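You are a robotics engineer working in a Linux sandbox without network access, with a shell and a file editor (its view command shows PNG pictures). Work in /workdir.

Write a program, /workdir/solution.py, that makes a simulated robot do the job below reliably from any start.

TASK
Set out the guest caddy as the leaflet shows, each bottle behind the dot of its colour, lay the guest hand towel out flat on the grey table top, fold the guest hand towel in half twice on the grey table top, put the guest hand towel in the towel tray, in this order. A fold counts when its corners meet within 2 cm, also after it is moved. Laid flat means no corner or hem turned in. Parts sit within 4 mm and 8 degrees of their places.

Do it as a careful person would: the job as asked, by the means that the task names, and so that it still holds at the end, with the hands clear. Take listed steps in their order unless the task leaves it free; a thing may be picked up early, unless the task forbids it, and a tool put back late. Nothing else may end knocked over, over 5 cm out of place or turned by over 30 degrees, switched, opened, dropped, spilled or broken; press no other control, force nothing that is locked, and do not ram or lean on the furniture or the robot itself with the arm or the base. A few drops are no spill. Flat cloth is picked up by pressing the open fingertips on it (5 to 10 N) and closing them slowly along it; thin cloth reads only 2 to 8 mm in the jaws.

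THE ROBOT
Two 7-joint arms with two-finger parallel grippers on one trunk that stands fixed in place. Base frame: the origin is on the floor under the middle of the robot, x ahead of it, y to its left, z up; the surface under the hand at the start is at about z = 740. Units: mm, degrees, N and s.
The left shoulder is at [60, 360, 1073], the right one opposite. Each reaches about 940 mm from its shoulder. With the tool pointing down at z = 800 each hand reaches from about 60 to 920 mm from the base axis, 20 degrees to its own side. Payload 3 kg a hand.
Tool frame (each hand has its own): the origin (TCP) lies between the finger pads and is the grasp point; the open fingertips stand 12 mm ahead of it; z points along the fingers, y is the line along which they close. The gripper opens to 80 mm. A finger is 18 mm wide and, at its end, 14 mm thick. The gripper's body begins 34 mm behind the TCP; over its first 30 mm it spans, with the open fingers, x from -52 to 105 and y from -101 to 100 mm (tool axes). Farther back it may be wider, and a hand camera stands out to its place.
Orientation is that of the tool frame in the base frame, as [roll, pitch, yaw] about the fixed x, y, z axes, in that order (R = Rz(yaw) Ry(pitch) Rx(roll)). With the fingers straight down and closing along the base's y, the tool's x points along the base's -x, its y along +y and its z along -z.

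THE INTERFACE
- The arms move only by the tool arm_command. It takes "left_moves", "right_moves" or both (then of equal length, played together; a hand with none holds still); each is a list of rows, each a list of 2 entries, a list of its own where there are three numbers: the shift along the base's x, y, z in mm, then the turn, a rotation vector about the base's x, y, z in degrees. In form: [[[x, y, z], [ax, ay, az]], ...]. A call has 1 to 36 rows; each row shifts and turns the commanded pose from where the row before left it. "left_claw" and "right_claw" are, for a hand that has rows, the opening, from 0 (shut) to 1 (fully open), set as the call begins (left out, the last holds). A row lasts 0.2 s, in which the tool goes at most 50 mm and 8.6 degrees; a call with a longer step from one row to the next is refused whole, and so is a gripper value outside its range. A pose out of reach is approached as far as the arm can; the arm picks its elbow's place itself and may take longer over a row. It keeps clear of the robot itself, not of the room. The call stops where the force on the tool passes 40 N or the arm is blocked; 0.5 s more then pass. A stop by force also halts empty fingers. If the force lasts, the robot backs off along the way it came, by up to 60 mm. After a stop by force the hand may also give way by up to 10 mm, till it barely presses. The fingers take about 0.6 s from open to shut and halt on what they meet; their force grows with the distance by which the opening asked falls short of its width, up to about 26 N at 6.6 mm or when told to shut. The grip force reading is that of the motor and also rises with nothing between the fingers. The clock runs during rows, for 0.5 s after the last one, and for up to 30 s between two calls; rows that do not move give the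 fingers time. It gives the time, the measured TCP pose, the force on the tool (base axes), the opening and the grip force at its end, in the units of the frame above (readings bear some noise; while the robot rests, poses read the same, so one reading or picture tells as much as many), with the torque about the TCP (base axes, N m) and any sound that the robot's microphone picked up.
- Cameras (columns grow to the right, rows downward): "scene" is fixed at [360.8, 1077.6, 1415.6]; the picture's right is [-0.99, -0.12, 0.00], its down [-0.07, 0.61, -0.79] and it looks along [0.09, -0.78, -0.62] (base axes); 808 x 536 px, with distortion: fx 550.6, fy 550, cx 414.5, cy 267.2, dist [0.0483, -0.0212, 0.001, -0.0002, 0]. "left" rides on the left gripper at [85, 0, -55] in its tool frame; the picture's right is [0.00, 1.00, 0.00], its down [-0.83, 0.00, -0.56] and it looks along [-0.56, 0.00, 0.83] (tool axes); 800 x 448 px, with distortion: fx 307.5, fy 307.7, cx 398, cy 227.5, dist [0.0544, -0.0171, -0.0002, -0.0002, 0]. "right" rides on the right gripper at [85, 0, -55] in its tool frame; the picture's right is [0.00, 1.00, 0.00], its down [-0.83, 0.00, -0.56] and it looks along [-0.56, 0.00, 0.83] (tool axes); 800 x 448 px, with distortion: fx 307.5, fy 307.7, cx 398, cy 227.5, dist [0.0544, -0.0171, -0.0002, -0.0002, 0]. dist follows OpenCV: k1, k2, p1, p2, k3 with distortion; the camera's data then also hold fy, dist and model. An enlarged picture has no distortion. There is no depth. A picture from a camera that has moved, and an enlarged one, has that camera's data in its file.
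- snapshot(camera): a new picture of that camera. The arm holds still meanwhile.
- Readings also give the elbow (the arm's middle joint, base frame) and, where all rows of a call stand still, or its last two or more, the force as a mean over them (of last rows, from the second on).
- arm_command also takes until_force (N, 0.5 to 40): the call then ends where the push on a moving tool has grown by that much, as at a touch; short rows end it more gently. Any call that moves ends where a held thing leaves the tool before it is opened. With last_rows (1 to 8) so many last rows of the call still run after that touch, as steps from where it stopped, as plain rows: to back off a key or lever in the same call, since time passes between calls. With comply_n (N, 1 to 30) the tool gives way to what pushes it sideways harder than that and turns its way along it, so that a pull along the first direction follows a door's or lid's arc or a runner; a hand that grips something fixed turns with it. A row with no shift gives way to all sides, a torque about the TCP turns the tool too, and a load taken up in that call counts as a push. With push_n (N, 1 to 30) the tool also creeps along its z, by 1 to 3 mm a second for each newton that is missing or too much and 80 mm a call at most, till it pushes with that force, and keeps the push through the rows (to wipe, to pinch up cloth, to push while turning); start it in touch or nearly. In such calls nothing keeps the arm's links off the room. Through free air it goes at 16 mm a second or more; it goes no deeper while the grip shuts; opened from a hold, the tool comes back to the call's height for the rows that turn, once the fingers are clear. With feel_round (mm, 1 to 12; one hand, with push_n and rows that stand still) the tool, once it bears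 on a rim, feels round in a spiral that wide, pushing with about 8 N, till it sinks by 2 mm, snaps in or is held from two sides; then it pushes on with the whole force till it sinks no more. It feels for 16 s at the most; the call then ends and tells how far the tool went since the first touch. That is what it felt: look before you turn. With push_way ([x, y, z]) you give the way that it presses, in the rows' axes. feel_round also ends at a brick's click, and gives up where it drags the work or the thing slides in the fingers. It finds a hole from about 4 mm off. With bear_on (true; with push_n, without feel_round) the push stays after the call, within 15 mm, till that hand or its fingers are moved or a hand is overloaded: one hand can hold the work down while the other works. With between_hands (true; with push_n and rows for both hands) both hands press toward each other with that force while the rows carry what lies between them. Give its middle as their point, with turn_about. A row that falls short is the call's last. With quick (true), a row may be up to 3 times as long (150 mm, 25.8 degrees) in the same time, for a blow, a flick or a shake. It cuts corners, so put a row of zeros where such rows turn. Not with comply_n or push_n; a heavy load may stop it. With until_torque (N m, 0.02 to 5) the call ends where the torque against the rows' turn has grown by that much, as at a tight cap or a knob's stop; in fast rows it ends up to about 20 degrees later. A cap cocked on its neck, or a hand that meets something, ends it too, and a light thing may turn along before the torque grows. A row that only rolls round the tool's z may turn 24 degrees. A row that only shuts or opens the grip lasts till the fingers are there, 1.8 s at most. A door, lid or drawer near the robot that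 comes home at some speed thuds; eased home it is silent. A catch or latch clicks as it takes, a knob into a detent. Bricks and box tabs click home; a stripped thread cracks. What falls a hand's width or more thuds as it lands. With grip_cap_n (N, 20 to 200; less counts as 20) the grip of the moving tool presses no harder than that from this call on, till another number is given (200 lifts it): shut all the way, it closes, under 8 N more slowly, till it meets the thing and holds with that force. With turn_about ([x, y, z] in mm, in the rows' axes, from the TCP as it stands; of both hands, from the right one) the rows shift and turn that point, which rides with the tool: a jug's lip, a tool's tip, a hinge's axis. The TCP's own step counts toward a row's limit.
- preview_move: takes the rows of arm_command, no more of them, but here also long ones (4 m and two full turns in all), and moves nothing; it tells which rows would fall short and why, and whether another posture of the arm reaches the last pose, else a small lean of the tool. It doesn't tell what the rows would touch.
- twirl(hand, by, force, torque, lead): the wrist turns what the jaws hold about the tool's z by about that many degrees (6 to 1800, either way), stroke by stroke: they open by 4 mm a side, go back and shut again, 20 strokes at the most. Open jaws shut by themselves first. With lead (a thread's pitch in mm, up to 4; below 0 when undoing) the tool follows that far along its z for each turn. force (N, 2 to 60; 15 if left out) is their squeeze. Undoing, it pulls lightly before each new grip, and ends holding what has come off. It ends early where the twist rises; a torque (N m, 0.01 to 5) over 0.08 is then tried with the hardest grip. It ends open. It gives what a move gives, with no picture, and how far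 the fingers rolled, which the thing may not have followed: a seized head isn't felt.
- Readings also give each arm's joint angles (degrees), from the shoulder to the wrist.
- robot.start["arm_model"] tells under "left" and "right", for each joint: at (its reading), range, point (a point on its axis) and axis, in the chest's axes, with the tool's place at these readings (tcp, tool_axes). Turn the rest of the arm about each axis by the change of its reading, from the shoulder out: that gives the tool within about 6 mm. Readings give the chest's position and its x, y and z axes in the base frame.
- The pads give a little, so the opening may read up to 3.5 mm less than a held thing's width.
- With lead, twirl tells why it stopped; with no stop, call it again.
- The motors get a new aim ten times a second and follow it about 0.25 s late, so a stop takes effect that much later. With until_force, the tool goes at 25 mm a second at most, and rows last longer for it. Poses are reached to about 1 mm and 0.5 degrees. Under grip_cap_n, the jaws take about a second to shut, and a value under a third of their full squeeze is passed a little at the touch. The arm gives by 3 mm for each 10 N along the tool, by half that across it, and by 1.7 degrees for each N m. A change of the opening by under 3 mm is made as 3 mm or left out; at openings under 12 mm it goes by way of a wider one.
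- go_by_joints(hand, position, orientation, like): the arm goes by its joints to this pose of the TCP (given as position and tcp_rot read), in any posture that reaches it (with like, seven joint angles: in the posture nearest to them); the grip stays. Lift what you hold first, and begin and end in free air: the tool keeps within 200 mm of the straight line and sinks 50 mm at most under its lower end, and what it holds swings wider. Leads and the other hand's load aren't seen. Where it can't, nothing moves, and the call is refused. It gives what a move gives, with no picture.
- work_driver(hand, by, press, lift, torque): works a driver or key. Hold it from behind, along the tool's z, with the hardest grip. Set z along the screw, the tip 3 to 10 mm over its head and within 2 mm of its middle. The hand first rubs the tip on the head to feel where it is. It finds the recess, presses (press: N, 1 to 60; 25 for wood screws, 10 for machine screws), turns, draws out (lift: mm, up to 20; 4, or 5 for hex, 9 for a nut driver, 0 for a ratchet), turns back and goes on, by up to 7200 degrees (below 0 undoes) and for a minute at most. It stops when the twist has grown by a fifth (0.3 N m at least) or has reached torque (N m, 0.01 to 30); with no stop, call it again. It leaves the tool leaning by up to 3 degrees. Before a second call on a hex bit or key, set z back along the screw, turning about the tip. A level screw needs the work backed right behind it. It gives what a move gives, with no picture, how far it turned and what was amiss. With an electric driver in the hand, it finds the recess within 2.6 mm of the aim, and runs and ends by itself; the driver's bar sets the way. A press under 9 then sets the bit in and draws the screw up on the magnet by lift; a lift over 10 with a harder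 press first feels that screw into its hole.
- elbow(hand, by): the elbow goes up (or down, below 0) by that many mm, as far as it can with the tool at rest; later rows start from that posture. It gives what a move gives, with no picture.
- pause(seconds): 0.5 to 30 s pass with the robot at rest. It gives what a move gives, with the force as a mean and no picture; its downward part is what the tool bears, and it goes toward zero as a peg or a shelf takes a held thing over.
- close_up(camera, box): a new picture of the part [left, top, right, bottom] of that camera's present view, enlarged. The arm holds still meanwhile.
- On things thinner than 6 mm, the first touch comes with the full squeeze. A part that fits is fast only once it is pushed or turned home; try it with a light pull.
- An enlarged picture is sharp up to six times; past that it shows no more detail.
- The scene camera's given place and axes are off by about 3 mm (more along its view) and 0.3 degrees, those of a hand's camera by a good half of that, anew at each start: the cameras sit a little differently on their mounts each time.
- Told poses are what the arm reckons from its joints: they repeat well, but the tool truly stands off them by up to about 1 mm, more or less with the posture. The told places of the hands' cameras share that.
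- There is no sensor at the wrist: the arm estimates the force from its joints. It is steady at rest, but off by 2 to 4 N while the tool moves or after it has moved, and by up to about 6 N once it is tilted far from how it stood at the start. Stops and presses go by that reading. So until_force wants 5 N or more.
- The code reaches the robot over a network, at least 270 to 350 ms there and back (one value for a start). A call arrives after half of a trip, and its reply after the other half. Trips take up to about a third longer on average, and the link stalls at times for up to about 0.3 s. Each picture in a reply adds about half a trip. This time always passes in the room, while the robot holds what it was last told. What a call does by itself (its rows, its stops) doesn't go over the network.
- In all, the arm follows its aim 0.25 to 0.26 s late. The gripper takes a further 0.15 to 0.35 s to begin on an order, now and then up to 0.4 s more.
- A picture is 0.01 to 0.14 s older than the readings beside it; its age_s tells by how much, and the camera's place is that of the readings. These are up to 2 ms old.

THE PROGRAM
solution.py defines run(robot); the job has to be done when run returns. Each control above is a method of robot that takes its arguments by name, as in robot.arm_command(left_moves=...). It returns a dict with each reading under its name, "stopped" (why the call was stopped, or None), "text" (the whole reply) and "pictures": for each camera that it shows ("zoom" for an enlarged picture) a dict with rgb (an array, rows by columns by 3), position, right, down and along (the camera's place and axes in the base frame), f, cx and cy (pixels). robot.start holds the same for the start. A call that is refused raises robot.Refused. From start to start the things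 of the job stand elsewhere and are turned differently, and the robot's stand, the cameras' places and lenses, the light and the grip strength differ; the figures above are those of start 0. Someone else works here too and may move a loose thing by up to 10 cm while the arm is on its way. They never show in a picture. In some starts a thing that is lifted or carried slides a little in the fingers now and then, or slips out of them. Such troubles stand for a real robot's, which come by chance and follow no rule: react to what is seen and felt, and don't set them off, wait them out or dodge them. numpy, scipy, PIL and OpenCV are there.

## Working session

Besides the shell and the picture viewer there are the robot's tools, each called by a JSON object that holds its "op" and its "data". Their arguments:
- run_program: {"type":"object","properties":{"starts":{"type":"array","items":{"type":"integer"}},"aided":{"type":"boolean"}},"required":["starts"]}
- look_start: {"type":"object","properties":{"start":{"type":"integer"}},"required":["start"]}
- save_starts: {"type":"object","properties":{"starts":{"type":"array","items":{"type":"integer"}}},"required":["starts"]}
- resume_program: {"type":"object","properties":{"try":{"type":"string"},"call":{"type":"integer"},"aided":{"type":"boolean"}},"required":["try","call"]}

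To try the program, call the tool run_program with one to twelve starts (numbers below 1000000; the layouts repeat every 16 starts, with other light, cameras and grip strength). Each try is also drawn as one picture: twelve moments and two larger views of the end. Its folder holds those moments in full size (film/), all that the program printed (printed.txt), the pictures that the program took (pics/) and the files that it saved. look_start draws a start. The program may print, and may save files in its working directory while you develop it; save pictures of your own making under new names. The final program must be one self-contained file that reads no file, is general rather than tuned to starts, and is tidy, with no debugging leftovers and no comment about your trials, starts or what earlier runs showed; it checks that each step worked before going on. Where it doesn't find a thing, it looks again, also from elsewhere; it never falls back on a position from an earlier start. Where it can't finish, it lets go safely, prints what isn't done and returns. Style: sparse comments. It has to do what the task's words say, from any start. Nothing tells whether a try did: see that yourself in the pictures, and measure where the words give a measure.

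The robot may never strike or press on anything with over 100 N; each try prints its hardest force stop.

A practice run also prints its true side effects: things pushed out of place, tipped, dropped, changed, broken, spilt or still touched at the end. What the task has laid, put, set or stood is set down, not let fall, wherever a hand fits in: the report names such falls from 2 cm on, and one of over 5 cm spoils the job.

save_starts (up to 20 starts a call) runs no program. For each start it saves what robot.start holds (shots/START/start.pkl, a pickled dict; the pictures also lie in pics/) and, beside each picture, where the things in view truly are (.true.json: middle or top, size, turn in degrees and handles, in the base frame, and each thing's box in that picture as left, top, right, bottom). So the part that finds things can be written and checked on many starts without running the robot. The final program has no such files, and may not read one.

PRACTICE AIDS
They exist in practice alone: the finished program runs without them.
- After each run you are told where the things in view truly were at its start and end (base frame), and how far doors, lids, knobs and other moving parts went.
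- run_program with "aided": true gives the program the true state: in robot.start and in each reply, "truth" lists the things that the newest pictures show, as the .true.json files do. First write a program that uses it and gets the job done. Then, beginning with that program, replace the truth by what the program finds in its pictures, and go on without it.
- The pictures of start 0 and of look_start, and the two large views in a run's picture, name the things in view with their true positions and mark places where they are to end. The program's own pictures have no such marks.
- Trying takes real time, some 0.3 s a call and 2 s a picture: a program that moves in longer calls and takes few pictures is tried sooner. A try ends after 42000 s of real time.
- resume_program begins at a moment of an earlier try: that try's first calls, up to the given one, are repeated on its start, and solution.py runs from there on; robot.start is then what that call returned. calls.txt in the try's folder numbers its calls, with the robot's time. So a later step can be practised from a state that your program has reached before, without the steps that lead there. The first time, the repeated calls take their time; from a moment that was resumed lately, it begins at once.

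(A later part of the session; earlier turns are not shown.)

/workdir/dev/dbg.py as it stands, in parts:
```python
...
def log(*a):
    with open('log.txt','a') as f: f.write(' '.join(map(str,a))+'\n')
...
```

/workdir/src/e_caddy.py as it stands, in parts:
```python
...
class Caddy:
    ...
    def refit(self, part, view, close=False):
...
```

```bash
cd /workdir; cat > dev/lg.sh <<'E'
#!/bin/bash
# lg.sh RUN START PATTERN : condensed log lines
grep -v "STOP.*changed by as much\|FINAL\| detect .*err\| lower -> \(-\?[0-3]\.\)\|carrying_height\|spot_caddy True\|refit.*True" runs/$1_start$2/log.txt | sed 's/  */ /g; s/\[0\.[0-9., ]*\]//; s/; the commanded.*//' | grep -i "${3:-.}" | cut -c1-${4:-170}
E
chmod +x dev/lg.sh; for s in 16 19 21 22 23 24 25 26 27 28 30 31; do echo "$s $(grep -h 'DROPS\|CRASH' runs/018_start$s/log.txt) $(grep -c 'left the tool' runs/018_start$s/log.txt) $(grep 'set_out' runs/018_start$s/log.txt | cut -c1-60)"; done; echo; dev/lg.sh 018 16 "toothbrush\|brush\|lower\|STOP" | head -30
```

```text
16 DROPS {'beaker', 'toothbrush'} 1 824 1614.0 set_out . -> [toothbrush] [0.78, 0.65, 0.65, 0.65
19 DROPS {'green bottle', 'pink bottle', 'beaker'} 1 520 1085.6 set_out . -> [] [0.77, 0.63, 0.63, 0.63, 0.81]  c
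21 DROPS {'beaker', 'pink bottle', 'green bottle'} 0 670 1193.7 set_out . -> [] [0.75, 0.64, 0.64, 0.64, 0.8]  cp
22 DROPS {'yellow bottle', 'beaker'} 0 193 441.6 set_out . -> [yellow bottle beaker] [0.79, 0.71, 0
23 DROPS {'beaker', 'soap dish'} 0 284 494.0 set_out . -> [] [0.82, 0.66, 0.66, 0.7, 0.76]  cpu
24 DROPS {'beaker', 'yellow bottle'} 1 745 1399.8 set_out . -> [beaker] [0.77, 0.75, 0.75, 0.75, 0.
25 DROPS {'toothbrush', 'soap'} 1 224 437.8 set_out . -> [toothbrush] [0.79, 0.75, 0.75, 0.75,
26 DROPS {'soap dish', 'toothbrush'} 1 215 390.4 set_out . -> [toothbrush] [0.75, 0.7, 0.7, 0.7, 0.
27 DROPS {'beaker', 'soap dish'} 2 280 512.6 set_out . -> [] [0.75, 0.75, 0.75, 0.75, 0.7]  cpu
28 DROPS {'yellow bottle', 'toothbrush'} 0 322 673.4 set_out . -> [yellow bottle] [0.8, 0.74, 0.71, 0.7
30 DROPS {'beaker', 'pink bottle'} 1 448 1198.4 set_out . -> [pink bottle beaker toothbrush soap 
31 DROPS {'beaker', 'soap', 'yellow bottle'} 0 293 572.0 set_out . -> [] [0.79, 0.64, 0.29, 0.28, 0.74]  cp

DROPS {'beaker', 'toothbrush'}
118 222.3 lower -> 25.59 
125 232.0 lower -> 26.06 
131 239.4 lower -> 26.06 
144 258.0 plan toothbrush -> [Plan(80 right [ 326. -183. 766. 85. -1. -15.] [ 470. -397. 755. 90. -0. -15.]) False] cpu4
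152 277.3 pick toothbrush -> True  gap 10.9 T[326.0, -206.0] z750.0 tilt90 yaw-6.0 
155 285.1 set_down toothbrush -> None 
162 297.1 recover toothbrush [. .] -> None  err[-2.3 1.7 -3. ] cpu30
163 297.1 plan toothbrush -> [Plan(62 right [ 468. -392. 754. 90. 0. 1.] [ 470. -397. 753. 90. 0. 0.]) False] cpu3
171 342.1 pick toothbrush -> True  gap 10.9 T[470.0, -416.0] z738.0 tilt90 yaw0.0 
174 348.4 set_down toothbrush -> None 
181 360.1 recover toothbrush [. .] -> None  err[-2.3 2.2 -3. ] cpu28
182 360.1 plan toothbrush -> [Plan(62 right [ 468. -395. 754. 90. 0. 1.] [ 470. -397. 753. 90. 0. 0.]) False] cpu3
190 405.1 pick toothbrush -> True  gap 10.9 T[470.0, -419.0] z738.0 tilt90 yaw0.0 
193 411.4 set_down toothbrush -> None 
200 423.2 recover toothbrush [. .] -> None  err[-1.8 2.5 -3.2] cpu32
201 423.2 plan toothbrush -> [Plan(14 right [ 468. -485. 755. 90. 0. 15.] [ 625. -251. 899. 90. 0. -75.]) True] 
207 465.7 pick toothbrush -> True  gap 10.1 T[470.0, -420.0] z738.0 tilt90 yaw0.0 
210 DROPPED toothbrush [ 489.9 -436.8 863.3 90.6 -0.4 14.9]
217 480.9 recover toothbrush [. .] -> None  err[0.3 1.2 9.7] cpu31
218 480.9 plan toothbrush -> [Plan(62 right [ 487. -338. 766. 92. -0. 9.] [ 470. -397. 753. 90. 0. 0.]) False] cpu4
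229 530.7 pick toothbrush -> False  gap 80.0 T[487.0, -360.0] z739.0 tilt90 yaw1.0 
233 537.6 recover toothbrush [. .] -> None  err[-0. 2.5 10.9] cpu28
234 537.6 plan toothbrush -> [Plan(62 right [ 486. -337. 768. 92. -0. 10.] [ 470. -397. 753. 90. 0. 0.]) False] cpu2
245 588.0 pick toothbrush -> False  gap 80.0 T[487.0, -360.0] z739.0 tilt90 yaw1.0 
249 594.8 recover toothbrush [. .] -> None  err[-0.1 3.9 9.5] cpu27
250 594.8 plan toothbrush -> [Plan(15 right [ 495. -423. 761. 91. -0. 18.] [ 631. -251. 899. 90. 0. -75.]) True] 
261 642.5 pick toothbrush -> False  gap 80.0 T[487.0, -360.0] z739.0 tilt90 yaw1.0 
265 649.4 recover toothbrush [. .] -> None  err[-0.2 3.9 2.4] cpu27
266 649.4 plan toothbrush -> [Plan(62 right [ 484. -335. 757. 93. -0. 3.] [ 470. -397. 753. 90. 0. 0.]) False] cpu2
```

```bash
cd /workdir; ls; ls src dev; wc -l src/*.py; cat src/a_base.py
```

```text
dev
pics
runs
shots
solution.py
src
src_017
start0
dev:
a.png
b.png
c1.py
c2.py
c3.py
c4.py
cam.py
data.py
dbg.py
e1.py
e2.py
e3.py
e4.py
e5.py
e6.py
e7.py
e8.py
e9.py
fake.py
layouts.py
lg.sh
lib0.py
lib1.py
lib2.py
mont.py
o1.txt
o2.txt
sig.py
t1.py
t2.py
t3.py
t4.py
t5.py
t6.py
t7.py
t8.py
t9.py
tw.py
vz.py

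src:
a_base.py
b_sight.py
c_things.py
d_bench.py
e_caddy.py
  300 src/a_base.py
  310 src/b_sight.py
  171 src/c_things.py
  108 src/d_bench.py
  385 src/e_caddy.py
 1274 total
"""Sets out the guest caddy, then lays out, folds and puts away the guest hand towel.

A pose is [x, y, z, yaw, lean x, lean y]: the tool points down, is turned by yaw (at 0 its camera
is on the robot's side), and its fingers then lean toward (lean x, lean y) by that many degrees.
"""
import copy
import itertools
import math
from collections import namedtuple

import cv2
import numpy as np
from scipy.spatial import cKDTree
from scipy.spatial.transform import Rotation

TABLE = 740.0
HANDS = ("left", "right")
SIDE = {"left": 1, "right": -1}
OTHER = {"left": "right", "right": "left"}
SHOULDER = {"left": np.array([60.0, 360, 1073]), "right": np.array([60.0, -360, 1073])}
CAMERA_AT = np.array([85.0, 0, -55])
FINGERTIP = 12.0
DOWNWARD = np.diag([-1.0, 1, -1])
STILL = [[0, 0, 0], [0, 0, 0]]
norm = np.linalg.norm


class GiveUp(Exception):
    """A step can't be finished."""


# ---------------------------------------------------------------- geometry

def vec(*parts):
    return np.hstack(parts).astype(float)


def unit(v):
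    return v / np.maximum(norm(v, axis=-1, keepdims=True), 1e-9)


def heading(v):
    return math.degrees(math.atan2(v[1], v[0]))


def way(angle):
    angle = np.radians(angle)
    return np.stack([np.cos(angle), np.sin(angle)], -1)


def left_of(v):
    return np.stack([-v[..., 1], v[..., 0]], -1)


def wrap(angle, middle=0.0, span=360.0):
    return (angle - middle + span / 2) % span - span / 2 + middle


def turn(x=0.0, y=0.0, z=0.0):
    return cv2.Rodrigues(np.radians(vec(x, y, z)))[0]


def rigid(rotation, origin):
    frame = np.eye(4)
    frame[:3, :3], frame[:3, 3] = rotation, origin
    return frame


def upright(xy, z=TABLE, yaw=0.0):
    return rigid(turn(z=yaw), vec(xy[:2], z))


def stands(frame):
    return frame[2, 2] > 0.7


def carry(frame, points):
    return np.asarray(points) @ frame[:3, :3].T + frame[:3, 3]


def at_height(xy, z):
    xy = np.asarray(xy, float)
    return np.concatenate([xy, np.full(xy.shape[:-1] + (1,), float(z))], -1)


def axes(pose):
    return turn(pose[5], -pose[4]) @ turn(z=pose[3]) @ DOWNWARD


def frame_of(pose):
    return rigid(axes(pose), pose[:3])


def azimuth(hand, xy):
    return heading(xy[:2] - SHOULDER[hand][:2])


def easy_yaw(hand, xy, yaw, span=360.0):
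    """The equivalent yaw nearest to the middle of the last joint's range."""
    return wrap(yaw, azimuth(hand, xy) - 45 * SIDE[hand], span)


def pose_of(hand, frame):
    z = frame[:3, 2]
    lean = unit(z[:2]) * math.degrees(math.atan2(norm(z[:2]), -z[2]))
    yaw = heading((turn(lean[1], -lean[0]).T @ frame[:3, :3] @ DOWNWARD)[:, 0])
    return vec(frame[:3, 3], easy_yaw(hand, frame[:3, 3], yaw), lean)


def moved(pose, xy=(0, 0), z=0.0):
    return pose + vec(xy, z, 0, 0, 0)


def tips_at(xy, z, yaw=0.0, lean=(0, 0)):
    pose = vec(xy, z, yaw, lean)
    pose[:3] -= FINGERTIP * axes(pose)[:, 2]
    return pose


def stretch(hand, pose):
    """Distance from the shoulder to the wrist."""
    z = axes(pose)[:, 2]
    d = SHOULDER[hand] - (pose[:3] - 207 * z)
    along = d @ z
    return math.hypot(along, math.sqrt(max(d @ d - along ** 2, 0)) - 88)


def strain(hand, pose):
    """0 for an easy pose, more toward the arm's limits, infinite beyond them."""
    length = stretch(hand, pose)
    twist = abs(pose[3] - azimuth(hand, pose) + 45 * SIDE[hand])
    if not 222 < length < 686 or twist > 155:
        return math.inf
    return 0.5 * max(0, 270 - length, length - 640) + 0.3 * max(0, twist - 110)


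# ---------------------------------------------------------------- obstacles

class Block:
    """An upright prism on the table: a rectangle, grown by a radius."""

    def __init__(self, middle, top, half=(0, 0), yaw=0.0, radius=0.0):
        self.middle, self.top, self.half, self.radius = vec(middle[:2]), top, vec(half), radius
        self.axes = turn(z=yaw)[:2, :2]

    def beside(self, xy):
        q = np.abs((xy - self.middle) @ self.axes) - self.half
        return norm(np.maximum(q, 0), axis=-1) + np.minimum(q.max(-1), 0) - self.radius

    def distance(self, points, far=40.0):
        points = points[points[:, 2] < self.top + far]
        if not len(points):
            return far
        side, above = self.beside(points[:, :2]), points[:, 2] - self.top
        outside = np.hypot(np.maximum(side, 0), np.maximum(above, 0))
        return (outside + np.minimum(np.maximum(side, above), 0)).min()


class Heap(Block):
    """Discs round these spots."""

    def __init__(self, spots, top, radius):
        super().__init__((0, 0), top, radius=radius)
        self.spots = cKDTree(spots)

    def beside(self, xy):
        return self.spots.query(xy)[0] - self.radius


def lattice(*spans, step=14.0):
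    lines = [np.linspace(a, b, math.ceil(abs(b - a) / step) + 1) for a, b in spans]
    return np.stack(np.meshgrid(*lines, indexing="ij"), -1).reshape(-1, len(spans))


PALM = np.vstack([
    lattice((-20, 20), (-101, 101), (-34, -34)),
    lattice((-24, 24), (-101, 101), (-60, -60), step=24),
    lattice((-32, 32), (-101, 101), (-95, -95), step=32),
    lattice((-52, -28), (-35, 35), (-85, -45), step=24),
    lattice((45, 106), (-21, 21), (-80, -40), step=21),
    *[at_height(r * way(np.arange(0, 360, 30)), z) for r, z in ((50, -105), (55, -150), (62, -200), (62, -250))],
])


def fingers(gap):
    one = np.vstack([lattice((-9, 9), (gap / 2, gap / 2 + thick), (z, z), step=9)
                     for z, thick in ((12, 14), (-5, 15), (-18, 21), (-30, 26))])
    return np.vstack([one, one * (1, -1, 1)])


def crowding(pose, gap, blocks, gripped=(), room=12.0):
    """0 where the hand has room, more as it nears things, infinite where it would touch."""
    frame = frame_of(pose)
    palm, tips = carry(frame, PALM), carry(frame, fingers(gap))
    if palm[:, 2].min() < TABLE + 4 or tips[:, 2].min() < TABLE + 0.5:
        return math.inf
    whole = np.vstack([palm, tips])
    gaps = np.array([b.distance(whole) for b in blocks] + [b.distance(palm) + 6 for b in gripped] + [room])
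    return math.inf if gaps.min() < 0.5 else float(np.sum(np.maximum(room - gaps, 0) ** 2) * 40 / room ** 2)


# ---------------------------------------------------------------- arms

class Arms:
    def __init__(self, robot):
        self.robot, self.now = robot, robot.start

    def frame(self, hand):
        rotation = Rotation.from_euler("xyz", self.now[hand + "_tcp_rot"], degrees=True)
        return rigid(rotation.as_matrix(), self.now[hand + "_position"])

    def pose(self, hand):
        return pose_of(hand, self.frame(hand))

    def gap(self, hand):
        return self.now[hand + "_finger_gap"]

    def rows(self, paths, step, swing):
        """Rows that take each hand through its list of poses, all hands in time."""
        paths = {hand: [self.pose(hand), *path] for hand, path in paths.items()}
        rows = {hand: [] for hand in paths}
        for legs in zip(*[zip(path, path[1:]) for path in paths.values()]):
            count = max(math.ceil(max(norm((b - a)[:3]) / step, (abs(b[3] - a[3]) + norm((b - a)[4:])) / swing, 1))
                        for a, b in legs)
            for hand, (a, b) in zip(paths, legs):
                poses = np.linspace(a, b, count + 1)
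                for p, q in zip(poses, poses[1:]):
                    spin = Rotation.from_matrix(axes(q) @ axes(p).T).as_rotvec(degrees=True)
                    rows[hand].append([(q - p)[:3].tolist(), spin.tolist()])
        return rows

    def command(self, rows, gap=None, **options):
        for hand, moves in rows.items():
            options[hand + "_moves"] = moves
            if gap is not None:
                options[hand + "_claw"] = min(gap, 80) / 80
        self.now = self.robot.arm_command(**options)
        return not self.now["stopped"]

    def hold(self, hands, rows=1, gap=None, **options):
        return self.command({hand: [STILL] * rows for hand in hands}, gap, **options)

    def follow(self, paths, step=48.0, gap=None, **options):
        """True if the hands went all the way."""
        rows = self.rows(paths, step, 8.4)
        for i in range(0, max(map(len, rows.values())), 36):
            if not self.command({hand: moves[i:i + 36] for hand, moves in rows.items()}, gap, **options):
                return False
        if self.lag(paths) > 2.5 and not options:
            self.hold(paths)
        return self.lag(paths) < 8

    def lag(self, paths):
        return max(norm((self.pose(hand) - path[-1])[:3]) for hand, path in paths.items())

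    def move(self, hand, *poses, **options):
        return self.follow({hand: poses}, **options)

    def settle(self, hand, pose):
        for _ in range(3):
            error = self.pose(hand) - pose
            if norm(error[:3]) < 0.4 and norm(error[3:]) < 0.4:
                break
            self.move(hand, pose, pose)

    def route(self, hand, start, goal, height):
        """Up, round the shoulder at no less than that height, and down."""
        first, last = start.copy(), goal.copy()
        first[2], last[2] = max(start[2], height), max(goal[2], height)
        shoulder = SHOULDER[hand][:2]
        path = []
        for share in np.linspace(0, 1, math.ceil(norm((last - first)[:2]) / 140) + 1)[1:]:
            pose = first + share * (last - first)
            radius = np.interp(share, (0, 1), [norm(p[:2] - shoulder) for p in (first, last)])
            angle = np.interp(share, (0, 1), [azimuth(hand, p) for p in (first, last)])
            pose[:2] = shoulder + radius * way(angle)
            path.append(pose)
        return [first] * bool(first[2] > start[2] + 1) + path + [goal] * bool(last[2] > goal[2] or not path)

    def travel(self, hand, goal, height=890.0, **options):
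        if self.move(hand, *self.route(hand, self.pose(hand), goal, height), **options):
            return True
        if self.now["stopped"] or min(self.pose(hand)[2], goal[2]) < height:
            return False
        try:
            turns = Rotation.from_matrix(axes(goal)).as_euler("xyz", degrees=True)
            self.now = self.robot.go_by_joints(hand=hand, position=goal[:3].tolist(), orientation=turns.tolist())
        except self.robot.Refused:
            return False
        return self.lag({hand: [goal]}) < 8

    def can_follow(self, paths):
        rows = self.rows(paths, 400, 60)
        try:
            reply = self.robot.preview_move(**{hand + "_moves": moves for hand, moves in rows.items()})
        except self.robot.Refused:
            return False
        return "every row is in reach" in reply["text"]
```

```bash
cd /workdir; cat src/b_sight.py src/c_things.py
```

```text
# ---------------------------------------------------------------- pictures

# Hue, its tolerance and least saturation, in the plane (log R/G, log B/G) with the table at 0.
COLOURS = {"pink": (15, 20, 0.22), "purple": (62, 22, 0.22), "teal": (180, 20, 0.2), "green": (-137, 20, 0.25),
           "yellow": (-83, 12, 0.45), "wood": (-61, 14, 0.33), "cream": (-72, 36, 0.06)}
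OPPONENT = np.float32([[0.33, 0.34, 0.33], [1, -1, 0], [0, 0.8, -0.8]])
EDGE_HALF = 0.03


class View:
    """A picture, balanced so that the table is grey with brightness 1, and its camera."""

    def __init__(self, picture, tint=np.float32(1), shift=(0, 0, 0)):
        self.camera = rigid(np.column_stack([picture[k] for k in ("right", "down", "along")]), picture["position"])
        self.camera[:3, 3] = carry(self.camera, shift)
        self.focal, self.centre = vec(picture["f"], picture.get("fy", picture["f"])), vec(picture["cx"], picture["cy"])
        self.dist = vec(picture.get("dist", np.zeros(5)))
        rgb = (picture["rgb"].astype(np.float32) + 3) / tint
        soft = cv2.GaussianBlur(rgb, (0, 0), 1.0)
        red, blue = np.log(soft[..., 0] / soft[..., 1]), np.log(soft[..., 2] / soft[..., 1])
        self.hue, self.saturation = np.degrees(np.arctan2(blue, red)), np.hypot(red, blue)
        plain = soft[:290, :, 1][self.saturation[:290] < 0.05]
        level = np.median(plain) if plain.size > 2000 else 170.0
        self.bright = soft[..., 1] / level
        self.image = cv2.GaussianBlur(rgb / level, (0, 0), 0.7) @ OPPONENT.T
        self.open = np.ones(self.hue.shape, np.uint8)
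        self.open[:2] = self.open[-2:] = self.open[:, :2] = self.open[:, -2:] = 0
        self.masks, self.slopes = {}, None

    @property
    def eye(self):
        return self.camera[:3, 3]

    def pixels(self, points):
        local = (points - self.eye) @ self.camera[:3, :3]
        flat = local[..., :2] / np.maximum(local[..., 2:], 1)
        r2 = np.minimum((flat ** 2).sum(-1, keepdims=True), 3)
        bent = flat * (1 + r2 * (self.dist[0] + r2 * self.dist[1]) + 2 * flat @ self.dist[[3, 2], None])
        return (bent + r2 * self.dist[[3, 2]]) * self.focal + self.centre

    def onto(self, pixels, z):
        """Where the rays through these pixels meet the height z."""
        lens = np.array([[self.focal[0], 0, self.centre[0]], [0, self.focal[1], self.centre[1]], [0, 0, 1]])
        flat = cv2.undistortPoints(np.asarray(pixels, float).reshape(-1, 1, 2), lens, self.dist)
        rays = at_height(flat.reshape(-1, 2), 1) @ self.camera[:3, :3].T
        return self.eye[:2] + rays[:, :2] * (z - self.eye[2]) / np.minimum(rays[:, 2:], -0.02)

    def index(self, pixels):
        rows, columns = self.open.shape
        return (np.clip(pixels[..., 1] + 0.5, 0, rows - 1).astype(int),
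                np.clip(pixels[..., 0] + 0.5, 0, columns - 1).astype(int))

    def hide(self, points):
        """Takes what lies behind this convex body out of the view."""
        points = points[(points - self.eye) @ self.camera[:3, 2] > 15]
        if len(points) > 2:
            cv2.fillConvexPoly(self.open, cv2.convexHull(np.int32(self.pixels(points).clip(-4000, 4000))), 0)

    def without(self, bodies):
        view = copy.copy(self)
        view.open = self.open.copy()
        for body in bodies:
            view.hide(body)
        return view

    def mask(self, colour):
        if colour not in self.masks:
            if colour == "table":
                found = (self.saturation < 0.07) & (self.bright > 0.45) & (self.bright < 1.3)
            elif colour == "white":
                found = (self.saturation < 0.2) & (self.bright > 1.13)
            elif colour == "pale":
                ground = cv2.medianBlur(np.uint8(self.bright.clip(0, 1.7) * 150), 151) / 150
                found = (self.bright > 1.04 * ground) & (self.saturation < 0.13)
            elif colour == "ridge":
                size = int(9 * self.focal[0] / max(self.eye[2] - 825, 100)) | 1
                kernel = cv2.getStructuringElement(cv2.MORPH_ELLIPSE, (size + 2, size + 2))
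                found = (cv2.morphologyEx(self.bright, cv2.MORPH_TOPHAT, kernel) > 0.04) & (self.saturation < 0.2)
            else:
                hue, tolerance, least = COLOURS[colour]
                found = (np.abs(wrap(self.hue - hue)) < tolerance) & (self.saturation > least)
                if colour == "cream":
                    found &= (self.saturation < 0.3) & (self.bright > 1)
            self.masks[colour] = found
        return self.masks[colour]

    def shows(self, colour, points):
        where = self.index(self.pixels(points))
        return self.mask(colour)[where] & (self.open[where] > 0)

    def edginess(self, pixels, normals):
        """From 0 to 1, how strong an edge lies across each normal."""
        if self.slopes is None:
            dx, dy = (cv2.Sobel(self.image, cv2.CV_32F, i, 1 - i, scale=1 / 8) for i in (1, 0))
            xx, xy, yy = (cv2.blur((a * b).sum(-1), (3, 3)) for a, b in ((dx, dx), (dx, dy), (dy, dy)))
            self.slopes = np.dstack([xx + yy, xx - yy, 2 * xy])
        where = self.index(pixels)
        total, even, odd = np.moveaxis(self.slopes[where], -1, 0)
        agree = (even * (normals[:, 0] ** 2 - normals[:, 1] ** 2) + odd * 2 * normals.prod(1)) / (total + 1e-9)
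        strength = np.sqrt(total)
        return np.where(self.open[where], strength / (strength + EDGE_HALF) * np.maximum(agree, 0) ** 2, 0.15)

    def edge_near(self, pixels, normals, span):
        """Offset along each normal of the best edge within the span, and its strength."""
        steps = np.arange(-span - 1.5, span + 1.6, 0.5)
        grid = (pixels[:, None] + steps[:, None] * normals[:, None]).astype(np.float32)
        along = left_of(normals)[:, None].astype(np.float32)
        profile = sum(cv2.remap(self.image, grid + k * along, None, cv2.INTER_LINEAR, borderMode=cv2.BORDER_REPLICATE)
                      for k in (-1, 0, 1)) / 3
        slope, steps = norm(profile[:, 4:] - profile[:, :-4], axis=2) / 2, steps[2:-2]
        before, here, after = slope[:, :-2], slope[:, 1:-1], slope[:, 2:]
        merit = here * ((here >= before) & (here >= after)) * (1 - 0.5 * (steps[1:-1] / span) ** 2)
        pick = np.arange(len(pixels)), merit.argmax(1)
        fine = (after - before)[pick] / np.maximum((2 * here - before - after)[pick], 1e-6) / 4
        return steps[1:-1][pick[1]] + fine.clip(-0.25, 0.25), merit[pick] / (merit[pick] + EDGE_HALF)


# ---------------------------------------------------------------- fitting shapes to pictures

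def ring(radius, z, half=(0, 0), middle=(0, 0), count=32):
    """A closed level loop: a circle, or a rectangle with corners of that radius."""
    spokes = way((np.arange(count + 1) + 0.5) * 360 / count)
    return at_height(vec(middle) + np.sign(spokes) * half + radius * spokes, z)


def spaced(view, frame, line, spacing=4.0):
    """Evenly spaced points of a line of the shape, with their pixels and normals in the picture."""
    line = np.vstack([np.linspace(a, b, 2 + int(norm(b - a) // 20))[:-1] for a, b in zip(line, line[1:])] + [line[-1:]])
    run = vec(0, np.cumsum(norm(np.diff(view.pixels(carry(frame, line)).clip(-100, 900), axis=0), axis=1)))
    count = int(np.clip(run[-1] / spacing, 2, 120))
    at = (np.arange(count) + 0.5) * run[-1] / count
    points, back, forth = (np.column_stack([np.interp(at + d, run, c) for c in line.T]) for d in (0, -0.7, 0.7))
    pixels, back, forth = (view.pixels(carry(frame, p)) for p in (points, back, forth))
    return points, pixels, left_of(unit(forth - back))


class Shape:
    """How a thing looks: convex bodies give its outline, lines on its top are always seen, bands round
    its z axis from their side. Probes are (colour, points that have it, points that don't); it may have
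    others for when it has fallen over."""

    def __init__(self, bodies=(), lines=(), bands=(), probes=(), fallen=None):
        self.bodies, self.lines, self.bands, self.probes, self.fallen = bodies, lines, bands, probes, fallen or probes

    def probes_for(self, rotation):
        return self.probes if stands(rotation) else self.fallen

    def edges(self, view, frame):
        eye = carry(np.linalg.inv(frame), view.eye)
        found = [spaced(view, frame, line) for line in self.lines]
        for band in self.bands:
            points, pixels, normals = spaced(view, frame, band)
            facing = (unit(points[:, :2]) * unit(eye - points)[:, :2]).sum(1) > 0.12
            found.append((points[facing], pixels[facing], normals[facing]))
        shadows = [np.float32(view.pixels(carry(frame, body))) for body in self.bodies]
        hulls = [cv2.convexHull(shadow, returnPoints=False).ravel() for shadow in shadows]
        for i, (body, hull) in enumerate(zip(self.bodies, hulls)):
            points, pixels, normals = spaced(view, frame, body[np.append(hull, hull[0])])
            others = [shadows[k][hulls[k]] for k in range(len(hulls)) if k != i]
            outer = np.array([all(cv2.pointPolygonTest(o, tuple(p), True) < -0.1 for o in others) for p in pixels])
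            found.append((points[outer], pixels[outer], normals[outer]))
        points, pixels, normals = map(np.vstack, zip(*found))
        seen = view.open[view.index(pixels)] > 0
        return carry(frame, points[seen]), pixels[seen], normals[seen], seen.mean()

    def likeness(self, view, rotation, origins):
        """From 0 to 1, how well the colours agree for the shape at each origin."""
        total, probes = 0, self.probes_for(rotation)
        for colour, inside, outside in probes:
            have, lack = (view.shows(colour, origins[:, None] + p @ rotation.T).mean(1) for p in (inside, outside))
            total = total + have - lack
        return total / len(probes)

    def matches(self, view, frame):
        return float(self.likeness(view, frame[:3, :3], frame[None, :3, 3])[0])


def slide(direction, span):
    return vec(direction, 0, 0, 0), span


def pivot(axis, span):
    return vec(0, 0, 0, axis), span


def on_table(span, angle=0.0):
    return [slide((1, 0, 0), span), slide((0, 1, 0), span)] + [pivot((0, 0, 1), angle)] * bool(angle)


def fit(shape, frame, views, freedoms, about=None):
    """Moves the frame within its freedoms till the shape's edges lie on those of the pictures.
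    Gives the frame and a score from 0 to 1."""
    twists, spans = np.array([f[0] for f in freedoms]), vec([f[1] for f in freedoms])
    about = frame[:3, 3].copy() if about is None else about

    def motion(amounts):
        twist = amounts @ twists
        rotation = turn(*twist[3:])
        return rigid(rotation, about + twist[:3] - rotation @ about)

    score, total = 0.0, np.zeros(len(spans))
    for coarse, span in ((1, 0), (4, 0), (0, 3.0), (0, 2.0), (0, 1.5), (0, 1.5)):
        nudges = [motion(total + 0.1 * e) @ np.linalg.inv(motion(total)) for e in np.eye(len(spans))]
        sights = []
        for view in views:
            points, pixels, normals, _ = shape.edges(view, motion(total) @ frame)
            if len(points) >= 10:
                drift = np.stack([view.pixels(carry(nudge, points)) - pixels for nudge in nudges]) * 10
                sights.append((view, pixels, normals, drift))
        if not sights:
            return frame, 0.0
        across = np.vstack([(drift * normals).sum(-1).T for _, _, normals, drift in sights])
        if coarse:
            counts = np.maximum(spans / coarse * np.sqrt((across ** 2).mean(0)) / 1.1, 0.6)
            counts = (counts * min(1, (6000 / np.prod(2 * counts + 1)) ** (1 / len(spans)))).round()
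            steps = [np.arange(-n, n + 1) * s / coarse / max(n, 1) for n, s in zip(counts, spans)]
            grid = np.stack(np.meshgrid(*steps), -1).reshape(-1, len(spans))
            some = slice(None, None, len(across) // 150 + 1)
            merit = np.hstack([view.edginess(pixels[some] + np.tensordot(grid, drift[:, some], 1), normals[some])
                               for view, pixels, normals, drift in sights]).mean(1)
            total += grid[np.argmax(merit - 0.01 * ((grid / spans) ** 2).sum(1))]
            continue
        offset, strength = np.hstack([view.edge_near(pixels, normals, span) for view, pixels, normals, _ in sights])
        change = np.zeros(len(spans))
        for _ in range(4):
            weight = strength / (1 + ((offset - across @ change) / (0.3 * span)) ** 2)
            stiffness = across.T @ (across * weight[:, None]) + np.diag(1 / spans ** 2)
            change = np.linalg.solve(stiffness, across.T @ (offset * weight) - total / spans ** 2)
        total += change
        score = np.mean(strength * (np.abs(offset - across @ change) < 1.0))
    return motion(total) @ frame, float(score)


def search(shape, views, spots, z, rotations, freedoms, least=0.3, tries=3):
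    """Looks for a shape at these spots of the table; gives (edge score, colour score, frame), best first."""
    origins, guesses = at_height(spots, z), []
    for rotation in rotations:
        colour, inside, _ = shape.probes_for(rotation)[0]
        seeds = origins[:, None] + inside[::len(inside) // 5] @ rotation.T
        near = origins[sum(view.shows(colour, seeds).sum(1) for view in views) > 1]
        likeness = sum(shape.likeness(view, rotation, near) for view in views)
        guesses += [(likeness[i], near[i], rotation) for i in np.argsort(-likeness)[:150] if likeness[i] > least]
    found, tried = [], []
    for _, origin, rotation in sorted(guesses, key=lambda guess: -guess[0]):
        if len(tried) < tries and all(norm(origin - other) > 14 for other in tried):
            tried.append(origin)
            frame, score = fit(shape, rigid(rotation, origin), views, freedoms)
            found.append((score, sum(shape.matches(view, frame) for view in views), frame))
    return sorted(found, key=lambda f: -f[0] - 0.5 * f[1])


def box(x, y, z):
    return lattice(x, y, z, step=1000)


def sides(*corners):
    return [np.array(pair, float) for pair in zip(corners, corners[1:])]


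PADS = Shape(lines=[np.array(line) * (1, side, 1) for side in (1, -1) for line in (
    [(9, 41.5, 9.55), (9, 48, 9.55)], [(9, 49.6, 8), (9, 49.6, -4)], [(7, 48.7, -5.35), (-7, 48.7, -5.35)],
    [(-9, 48, -5.2), (-9, 41.5, -5.2)], [(-9, 40.35, -4), (-9, 40.35, 0)])])
PADS_BIAS = vec(-0.15, -0.6, 0.5)


def table_tint(picture):
    """The colour that the grey table has in this camera."""
    pixels = lattice((8, 790), (8, 296), step=5).astype(int)
    x = View(picture).onto(pixels, TABLE)[:, 0]
    pixels = pixels[np.abs(x - 510) <= max(110, np.percentile(np.abs(x - 510), 15))]
    rgb = cv2.blur(picture["rgb"], (5, 5))[pixels[:, 1], pixels[:, 0]] + 3.0
    chroma, mode = np.log(rgb[:, ::2] / rgb[:, 1:2]), np.zeros(2)
    for width in (0.16, 0.1, 0.06, 0.04, 0.03, 0.03):
        away = norm(chroma - mode, axis=1)
        mode = np.median(chroma[away <= max(width, np.percentile(away, 3))], 0)
    return np.float32(np.exp([mode[0], 0, mode[1]]))


def looking(target, distance, yaw, slant):
    """A pose from which the hand's camera sees the target, well clear of the fingers."""
    pose = vec(0, 0, 0, yaw, (slant - 24) * way(yaw))
    pose[:3] = target - axes(pose) @ (CAMERA_AT + distance * turn(y=-24)[:, 2])
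    return pose


class Eyes:
    """The hand cameras; the place of each is set right by the sight of its own finger pads."""

    def __init__(self, arms):
        self.arms, self.tint, self.shift, self.first = arms, {}, {}, {}
        for hand in HANDS:
            picture, tool = arms.robot.start["pictures"][hand], arms.frame(hand)
            self.tint[hand] = table_tint(picture)
            view = View(picture, self.tint[hand])
            seen, score = fit(PADS, tool, [view], [slide(*f) for f in zip(view.camera[:3, :3].T, (7, 7, 12))])
            self.shift[hand] = ((tool - seen)[:3, 3] @ view.camera[:3, :3] + PADS_BIAS) * (score > 0.45)
            self.first[hand] = self.view(hand, picture)

    def view(self, hand, picture):
        view = View(picture, self.tint[hand], self.shift[hand])
        for each in HANDS:
            for finger in np.split(fingers(self.arms.gap(each)), 2):
                view.hide(carry(self.arms.frame(each), finger))
        view.hide(carry(self.arms.frame(OTHER[hand]), PALM))
        return view

    def look(self, hand):
        return self.view(hand, self.arms.robot.snapshot(camera=hand)["pictures"][hand])


# ---------------------------------------------------------------- the things

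# In the caddy's frame, x leads away from the robot and z starts at the table.
CADDY_FLOOR, CADDY_PLATE = 8.0, 34.4
DOTS = [vec(8.7, y, CADDY_PLATE) for y in (10, 54, 98)]
BOTTLE_COLOURS = ("green", "yellow", "pink")
BOTTLE_HOLE_X = 36.5
BEAKER_HOLE, BRUSH_HOLE, DISH_SEAT = vec(30.4, -46), vec(36.6, -102), vec(-36.2, 66.1)


def level(x, y, z, step):
    return lattice(x, y, (z, z), step=step)


def rectangle(x, y, z):
    return sides(*[(x[i], y[k], z) for i, k in ((0, 0), (0, 1), (1, 1), (1, 0), (0, 0))])


CADDY = Shape(
    lines=rectangle((-3.2, 66.7), (-124.7, 124.7), CADDY_PLATE)
    + sides((-30, -124.7, 8), (-67, -124.7, 8), (-67, 20, 8)) + sides((-67, 124.7, 8), (-30, 124.7, 8))
    + rectangle((-66.3, -62), (30.5, 101.7), 14) + rectangle((-55.7, -16.7), (18.7, 23.2), 14)
    + rectangle((-55.7, -16.7), (109, 113.4), 14)
    + [ring(15.9, CADDY_PLATE, middle=(BOTTLE_HOLE_X, dot[1])) for dot in DOTS]
    + [ring(5.4, CADDY_PLATE, middle=dot[:2]) for dot in DOTS]
    + [ring(26.9, CADDY_PLATE, middle=BEAKER_HOLE), ring(7, CADDY_PLATE, middle=BRUSH_HOLE)],
    probes=[("wood", np.vstack([level((2, 62), (-120, 120), 34, 30), level((-62, -40), (-120, 120), 8, 30)]),
             np.vstack([level((-76, -76), (-120, 120), 0, 30), level((74, 74), (-120, 120), 34, 30),
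                        level((-60, 60), (-136, -136), 20, 20), level((-60, 60), (136, 136), 20, 20)]))])

# The leaflet's frame lies at the middle of its front edge; its face leans back.
LEAFLET_LEAN = 0.545
LEAFLET_MARGIN = np.array([(z * LEAFLET_LEAN, y, z) for z, y in lattice((4, 12), (-205, 205), step=10)])
LEAFLET_ROUND = np.vstack([level((-10, -10), (-205, 205), 0, 10), level((0, 6), (216, 250), 0, 6),
                           level((0, 6), (-250, -216), 0, 6)])
LEAFLET = Shape(lines=sides((60, -210, 110), (0, -210, 1), (0, 210, 1), (60, 210, 110)),
                probes=[("white", LEAFLET_MARGIN, LEAFLET_ROUND), ("table", LEAFLET_ROUND, LEAFLET_MARGIN)])

TABLE_EDGE = Shape(lines=sides((0, -220, 0), (0, 220, 0)),
                   probes=[("table", level((8, 30), (-220, 220), 0, 22), level((-30, -8), (-220, 220), 0, 22))])

TRAY = Shape(bodies=[np.vstack([ring(14, z, (131, 96)) for z in (0, 35)])],
             probes=[("wood", np.vstack([level((-120, 120), (-84, 84), 10, 45), ring(10, 30, (128, 93), count=16)]),
                      np.array([(x, y, 17) for x, y in lattice((-168, 168), (-133, 133), step=34)
                                if abs(x) > 160 or abs(y) > 125]))])


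def spine(*heights):
    return np.array([(0, 0, z) for z in heights], float)


def flanks(radius, length):
    """Points round a lying thing."""
    return np.vstack([lattice((x, x), (0, 0), (8, length - 8), step=20) for x in (-radius - 7, radius + 7)]
                     + [spine(-12, length + 12)])


def bottle_shape(colour):
    top = np.vstack([ring(8.5, 92, count=10), ring(3, 92, count=4), ring(8, 70, count=6)])
    return Shape([np.vstack([ring(13.5, 0), ring(15.05, 2), ring(15.05, 66.5), ring(11.5, 75)]),
                  np.vstack([ring(11.5, 75), ring(11.5, 90.3), ring(10.7, 91.3)])],
                 bands=[ring(15.05, 19), ring(15.05, 64)], probes=[(colour, top, ring(27, 84, count=12))],
                 fallen=[(colour, spine(5, 9, 13, 69, 73, 77, 81, 85, 88) + (0, 5, 0),
                          np.vstack([flanks(15, 92), spine(26, 32, 40, 48, 56) + (0, 15, 0)]))])


BEAKER = Shape([np.vstack([ring(25.2, 0), ring(26.2, 83.7)])], lines=[ring(23.05, 83.7)], bands=[ring(26.2, 83.7)],
               probes=[("ridge", ring(24.6, 84, count=24), ring(17, 84, count=12))],
               fallen=[("pale", lattice((-10, 10), (24, 24), (8, 76), step=10), flanks(28, 84))])
BRUSH = Shape([np.vstack([ring(3.5, 0, count=12), ring(5.75, 3, count=12), ring(5.75, 104, count=12),
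                          ring(3.3, 137, count=12)]),
               box((-5.3, 5.3), (-0.6, 1.1), (137, 166.5)), box((-4.4, 4.4), (2, 13.7), (143, 166))],
              lines=sides((-4.4, 13.7, 143), (4.4, 13.7, 143), (4.4, 13.7, 166), (-4.4, 13.7, 166), (-4.4, 13.7, 143)),
              probes=[("purple", lattice((0, 0), (0, 0), (4, 130), step=8),
                       np.array([(x, 0, z) for z in range(10, 170, 25) for x in (-14, 14)] + [(0, 0, -10), (0, 12, 154)]))])
DISH = Shape([np.vstack([ring(9.5, 13, (16, 32.8)), ring(9.5, 0, (14.6, 32.6))])], lines=[ring(4, 14.4, (17.2, 34.3))],
             probes=[("teal", level((-20, 20), (-36, 36), 12, 12), ring(6, 8, (30, 47), count=8))])
SOAP = Shape([np.vstack([ring(0.3 + 6.5 * math.cos(a), 11 + side * (4.5 + 6.5 * math.sin(a)), (11.3, 26.2))
                         for a in (0, 0.5, 1, 1.57) for side in (1, -1)])],
             probes=[("cream", level((-12, 12), (-27, 27), 22, 9),
                      np.array([(x, y, 12) for x, y in lattice((-30, 30), (-45, 45), step=15)
                                if abs(x) > 29 or abs(y) > 44]))])


def lying(yaw):
    """A thing's z axis along the table toward yaw, with its y axis up."""
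    return turn(z=yaw + 90) @ turn(x=90)


def from_above(tips, pitch):
    """A grip with the lowest edge of the fingertips at this point of the thing."""
    rotation = turn(y=pitch) @ DOWNWARD
    return rigid(rotation, vec(tips) + (0, 0, 9 * abs(rotation[2, 0])) - FINGERTIP * rotation[:, 2])


def along_brush(where, tilt, side, low, roll=0):
    """A grip from the side of the bristles, or so far round; a low one leaves room for the table under the brush."""
    rotation = turn(x=tilt - 90) @ turn(z=side) @ DOWNWARD
    reach = FINGERTIP * abs(rotation[1, 2]) + 9 * abs(rotation[1, 0])
    across = 6 * np.sign(roll) * (where > 140)
    return upright((0, 0), 0, roll) @ rigid(rotation, (across, reach - 4.7 if low else 1, where))


def end_on(height, pitch, yaw=0, back=0.0):
    rotation = turn(z=yaw) @ turn(y=pitch) @ DOWNWARD
    return rigid(rotation, vec(0, 0, height) - back * rotation[:, 2])


class Part:
    """A loose part. Grips are (cost, the tool's frame in the part's); turns about z leave it looking the same.
    Rests are the (height, rotations) in which it may be found. It goes to its seat, over a rim that much higher."""

    def __init__(self, name, shape, size, width, spread, grips, turns, rests, seat=None, rim=26.4):
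        self.name, self.shape, self.width, self.spread, self.seat, self.rim = name, shape, width, spread, seat, rim
        self.half, self.radius, self.height = vec(size[:2]), size[2], size[3]
        self.grips, self.turns, self.rests, self.round = grips, turns, rests, len(turns) > 2
        self.frame, self.home, self.strayed = None, False, False

    def middle(self):
        return carry(self.frame, (0, 0, self.height / 2))

    def bodies(self, frame=None):
        return [carry(self.frame if frame is None else frame, body) for body in self.shape.bodies]

    def outline(self):
        return np.vstack([*self.shape.bodies, lattice((0, 0), (0, 0), (0, self.height))])

    def block(self, frame):
        if stands(frame):
            return Block(frame[:3, 3], frame[2, 3] + self.height, self.half, heading(frame[:, 0]), self.radius)
        middle = carry(frame, (0, 0, self.height / 2))
        return Block(middle, middle[2] + self.radius, (self.height / 2 - self.radius, 0), heading(frame[:, 2]), self.radius)

    def freedoms(self, frame, span):
        if stands(frame):
            return on_table(span, 0 if self.round else 9)
        return on_table(span, 5) + [pivot(frame[:3, 2], 20)] * (not self.round)

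    def leeway(self, frame):
        """The freedoms of a part that may rest on other things."""
        level = np.eye(3)[:2] if stands(frame) else [vec(left_of(unit(frame[:2, 2])), 0)]
        return self.freedoms(frame, 3) + [slide((0, 0, 1), 8)] + [pivot(axis, 12) for axis in level]


def round_part(name, shape, radius, height, grip_height, seat=None):
    grips = [(0.4 * abs(pitch), end_on(grip_height + abs(pitch) / 5, pitch)) for pitch in range(-48, 49, 12)]
    grips += [(30 + rise, end_on(grip_height - 6 + rise, pitch, back=3)) for pitch in (-76, -67, 67, 76) for rise in (0, 20)]
    rests = [(TABLE, [np.eye(3)]), (TABLE + radius, [lying(a) for a in range(0, 360, 10)])]
    return Part(name, shape, (0, 0, radius, height), 2 * radius, 2 * radius + 22, grips, range(0, 360, 15), rests, seat)


def make_parts():
    """In the leaflet's order."""
    flat = [(TABLE, [turn(z=a) for a in range(0, 180, 12)])]
    pitches = (0, -10, 10, -20, 20, -30, 30)
    by_head = [(0.5 * abs(tilt - 15) + 8 * low, along_brush(151, tilt, 90, low, roll))
               for tilt in (0, 5, 10, 15, 20, 25) for low in (False, True) for roll in (0, -90, 90)]
    by_handle = [(60 + abs(tilt) / 2, along_brush(62, tilt, side, True, roll))
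                 for tilt in (0, -15, 15, -30, 30) for side in (90, -90) for roll in (0, -90, 90)]
    by_top = [(0.4 * abs(pitch), end_on(156, pitch, side)) for pitch in (0, -15, 15, -30, 30) for side in (90, -90)]
    brush_rests = [(z, [lying(a) for a in range(0, 360, 5)]) for z in (757, TABLE + 5.7)]
    return [round_part(colour + " bottle", bottle_shape(colour), 15, 92, 64) for colour in BOTTLE_COLOURS] + [
        round_part("beaker", BEAKER, 26, 85, 70, vec(BEAKER_HOLE, CADDY_FLOOR)),
        Part("toothbrush", BRUSH, (0, 0, 6, 168), 10.5, 30, by_head + by_handle + by_top, [0], brush_rests,
             vec(BRUSH_HOLE, CADDY_FLOOR)),
        Part("soap dish", DISH, (19, 36, 6, 16), 3.6, 20, [(0.8 * abs(p), from_above((0, 40.1, 8), p)) for p in pitches],
             [0, 180], flat, vec(DISH_SEAT, CADDY_FLOOR), 6),
        Part("soap", SOAP, (14, 29, 4, 22), 66, 80, [(0.8 * abs(p), from_above((0, 0, 10), p)) for p in pitches],
             [0, 180], flat, vec(DISH_SEAT, CADDY_FLOOR + 7), 9)]
```

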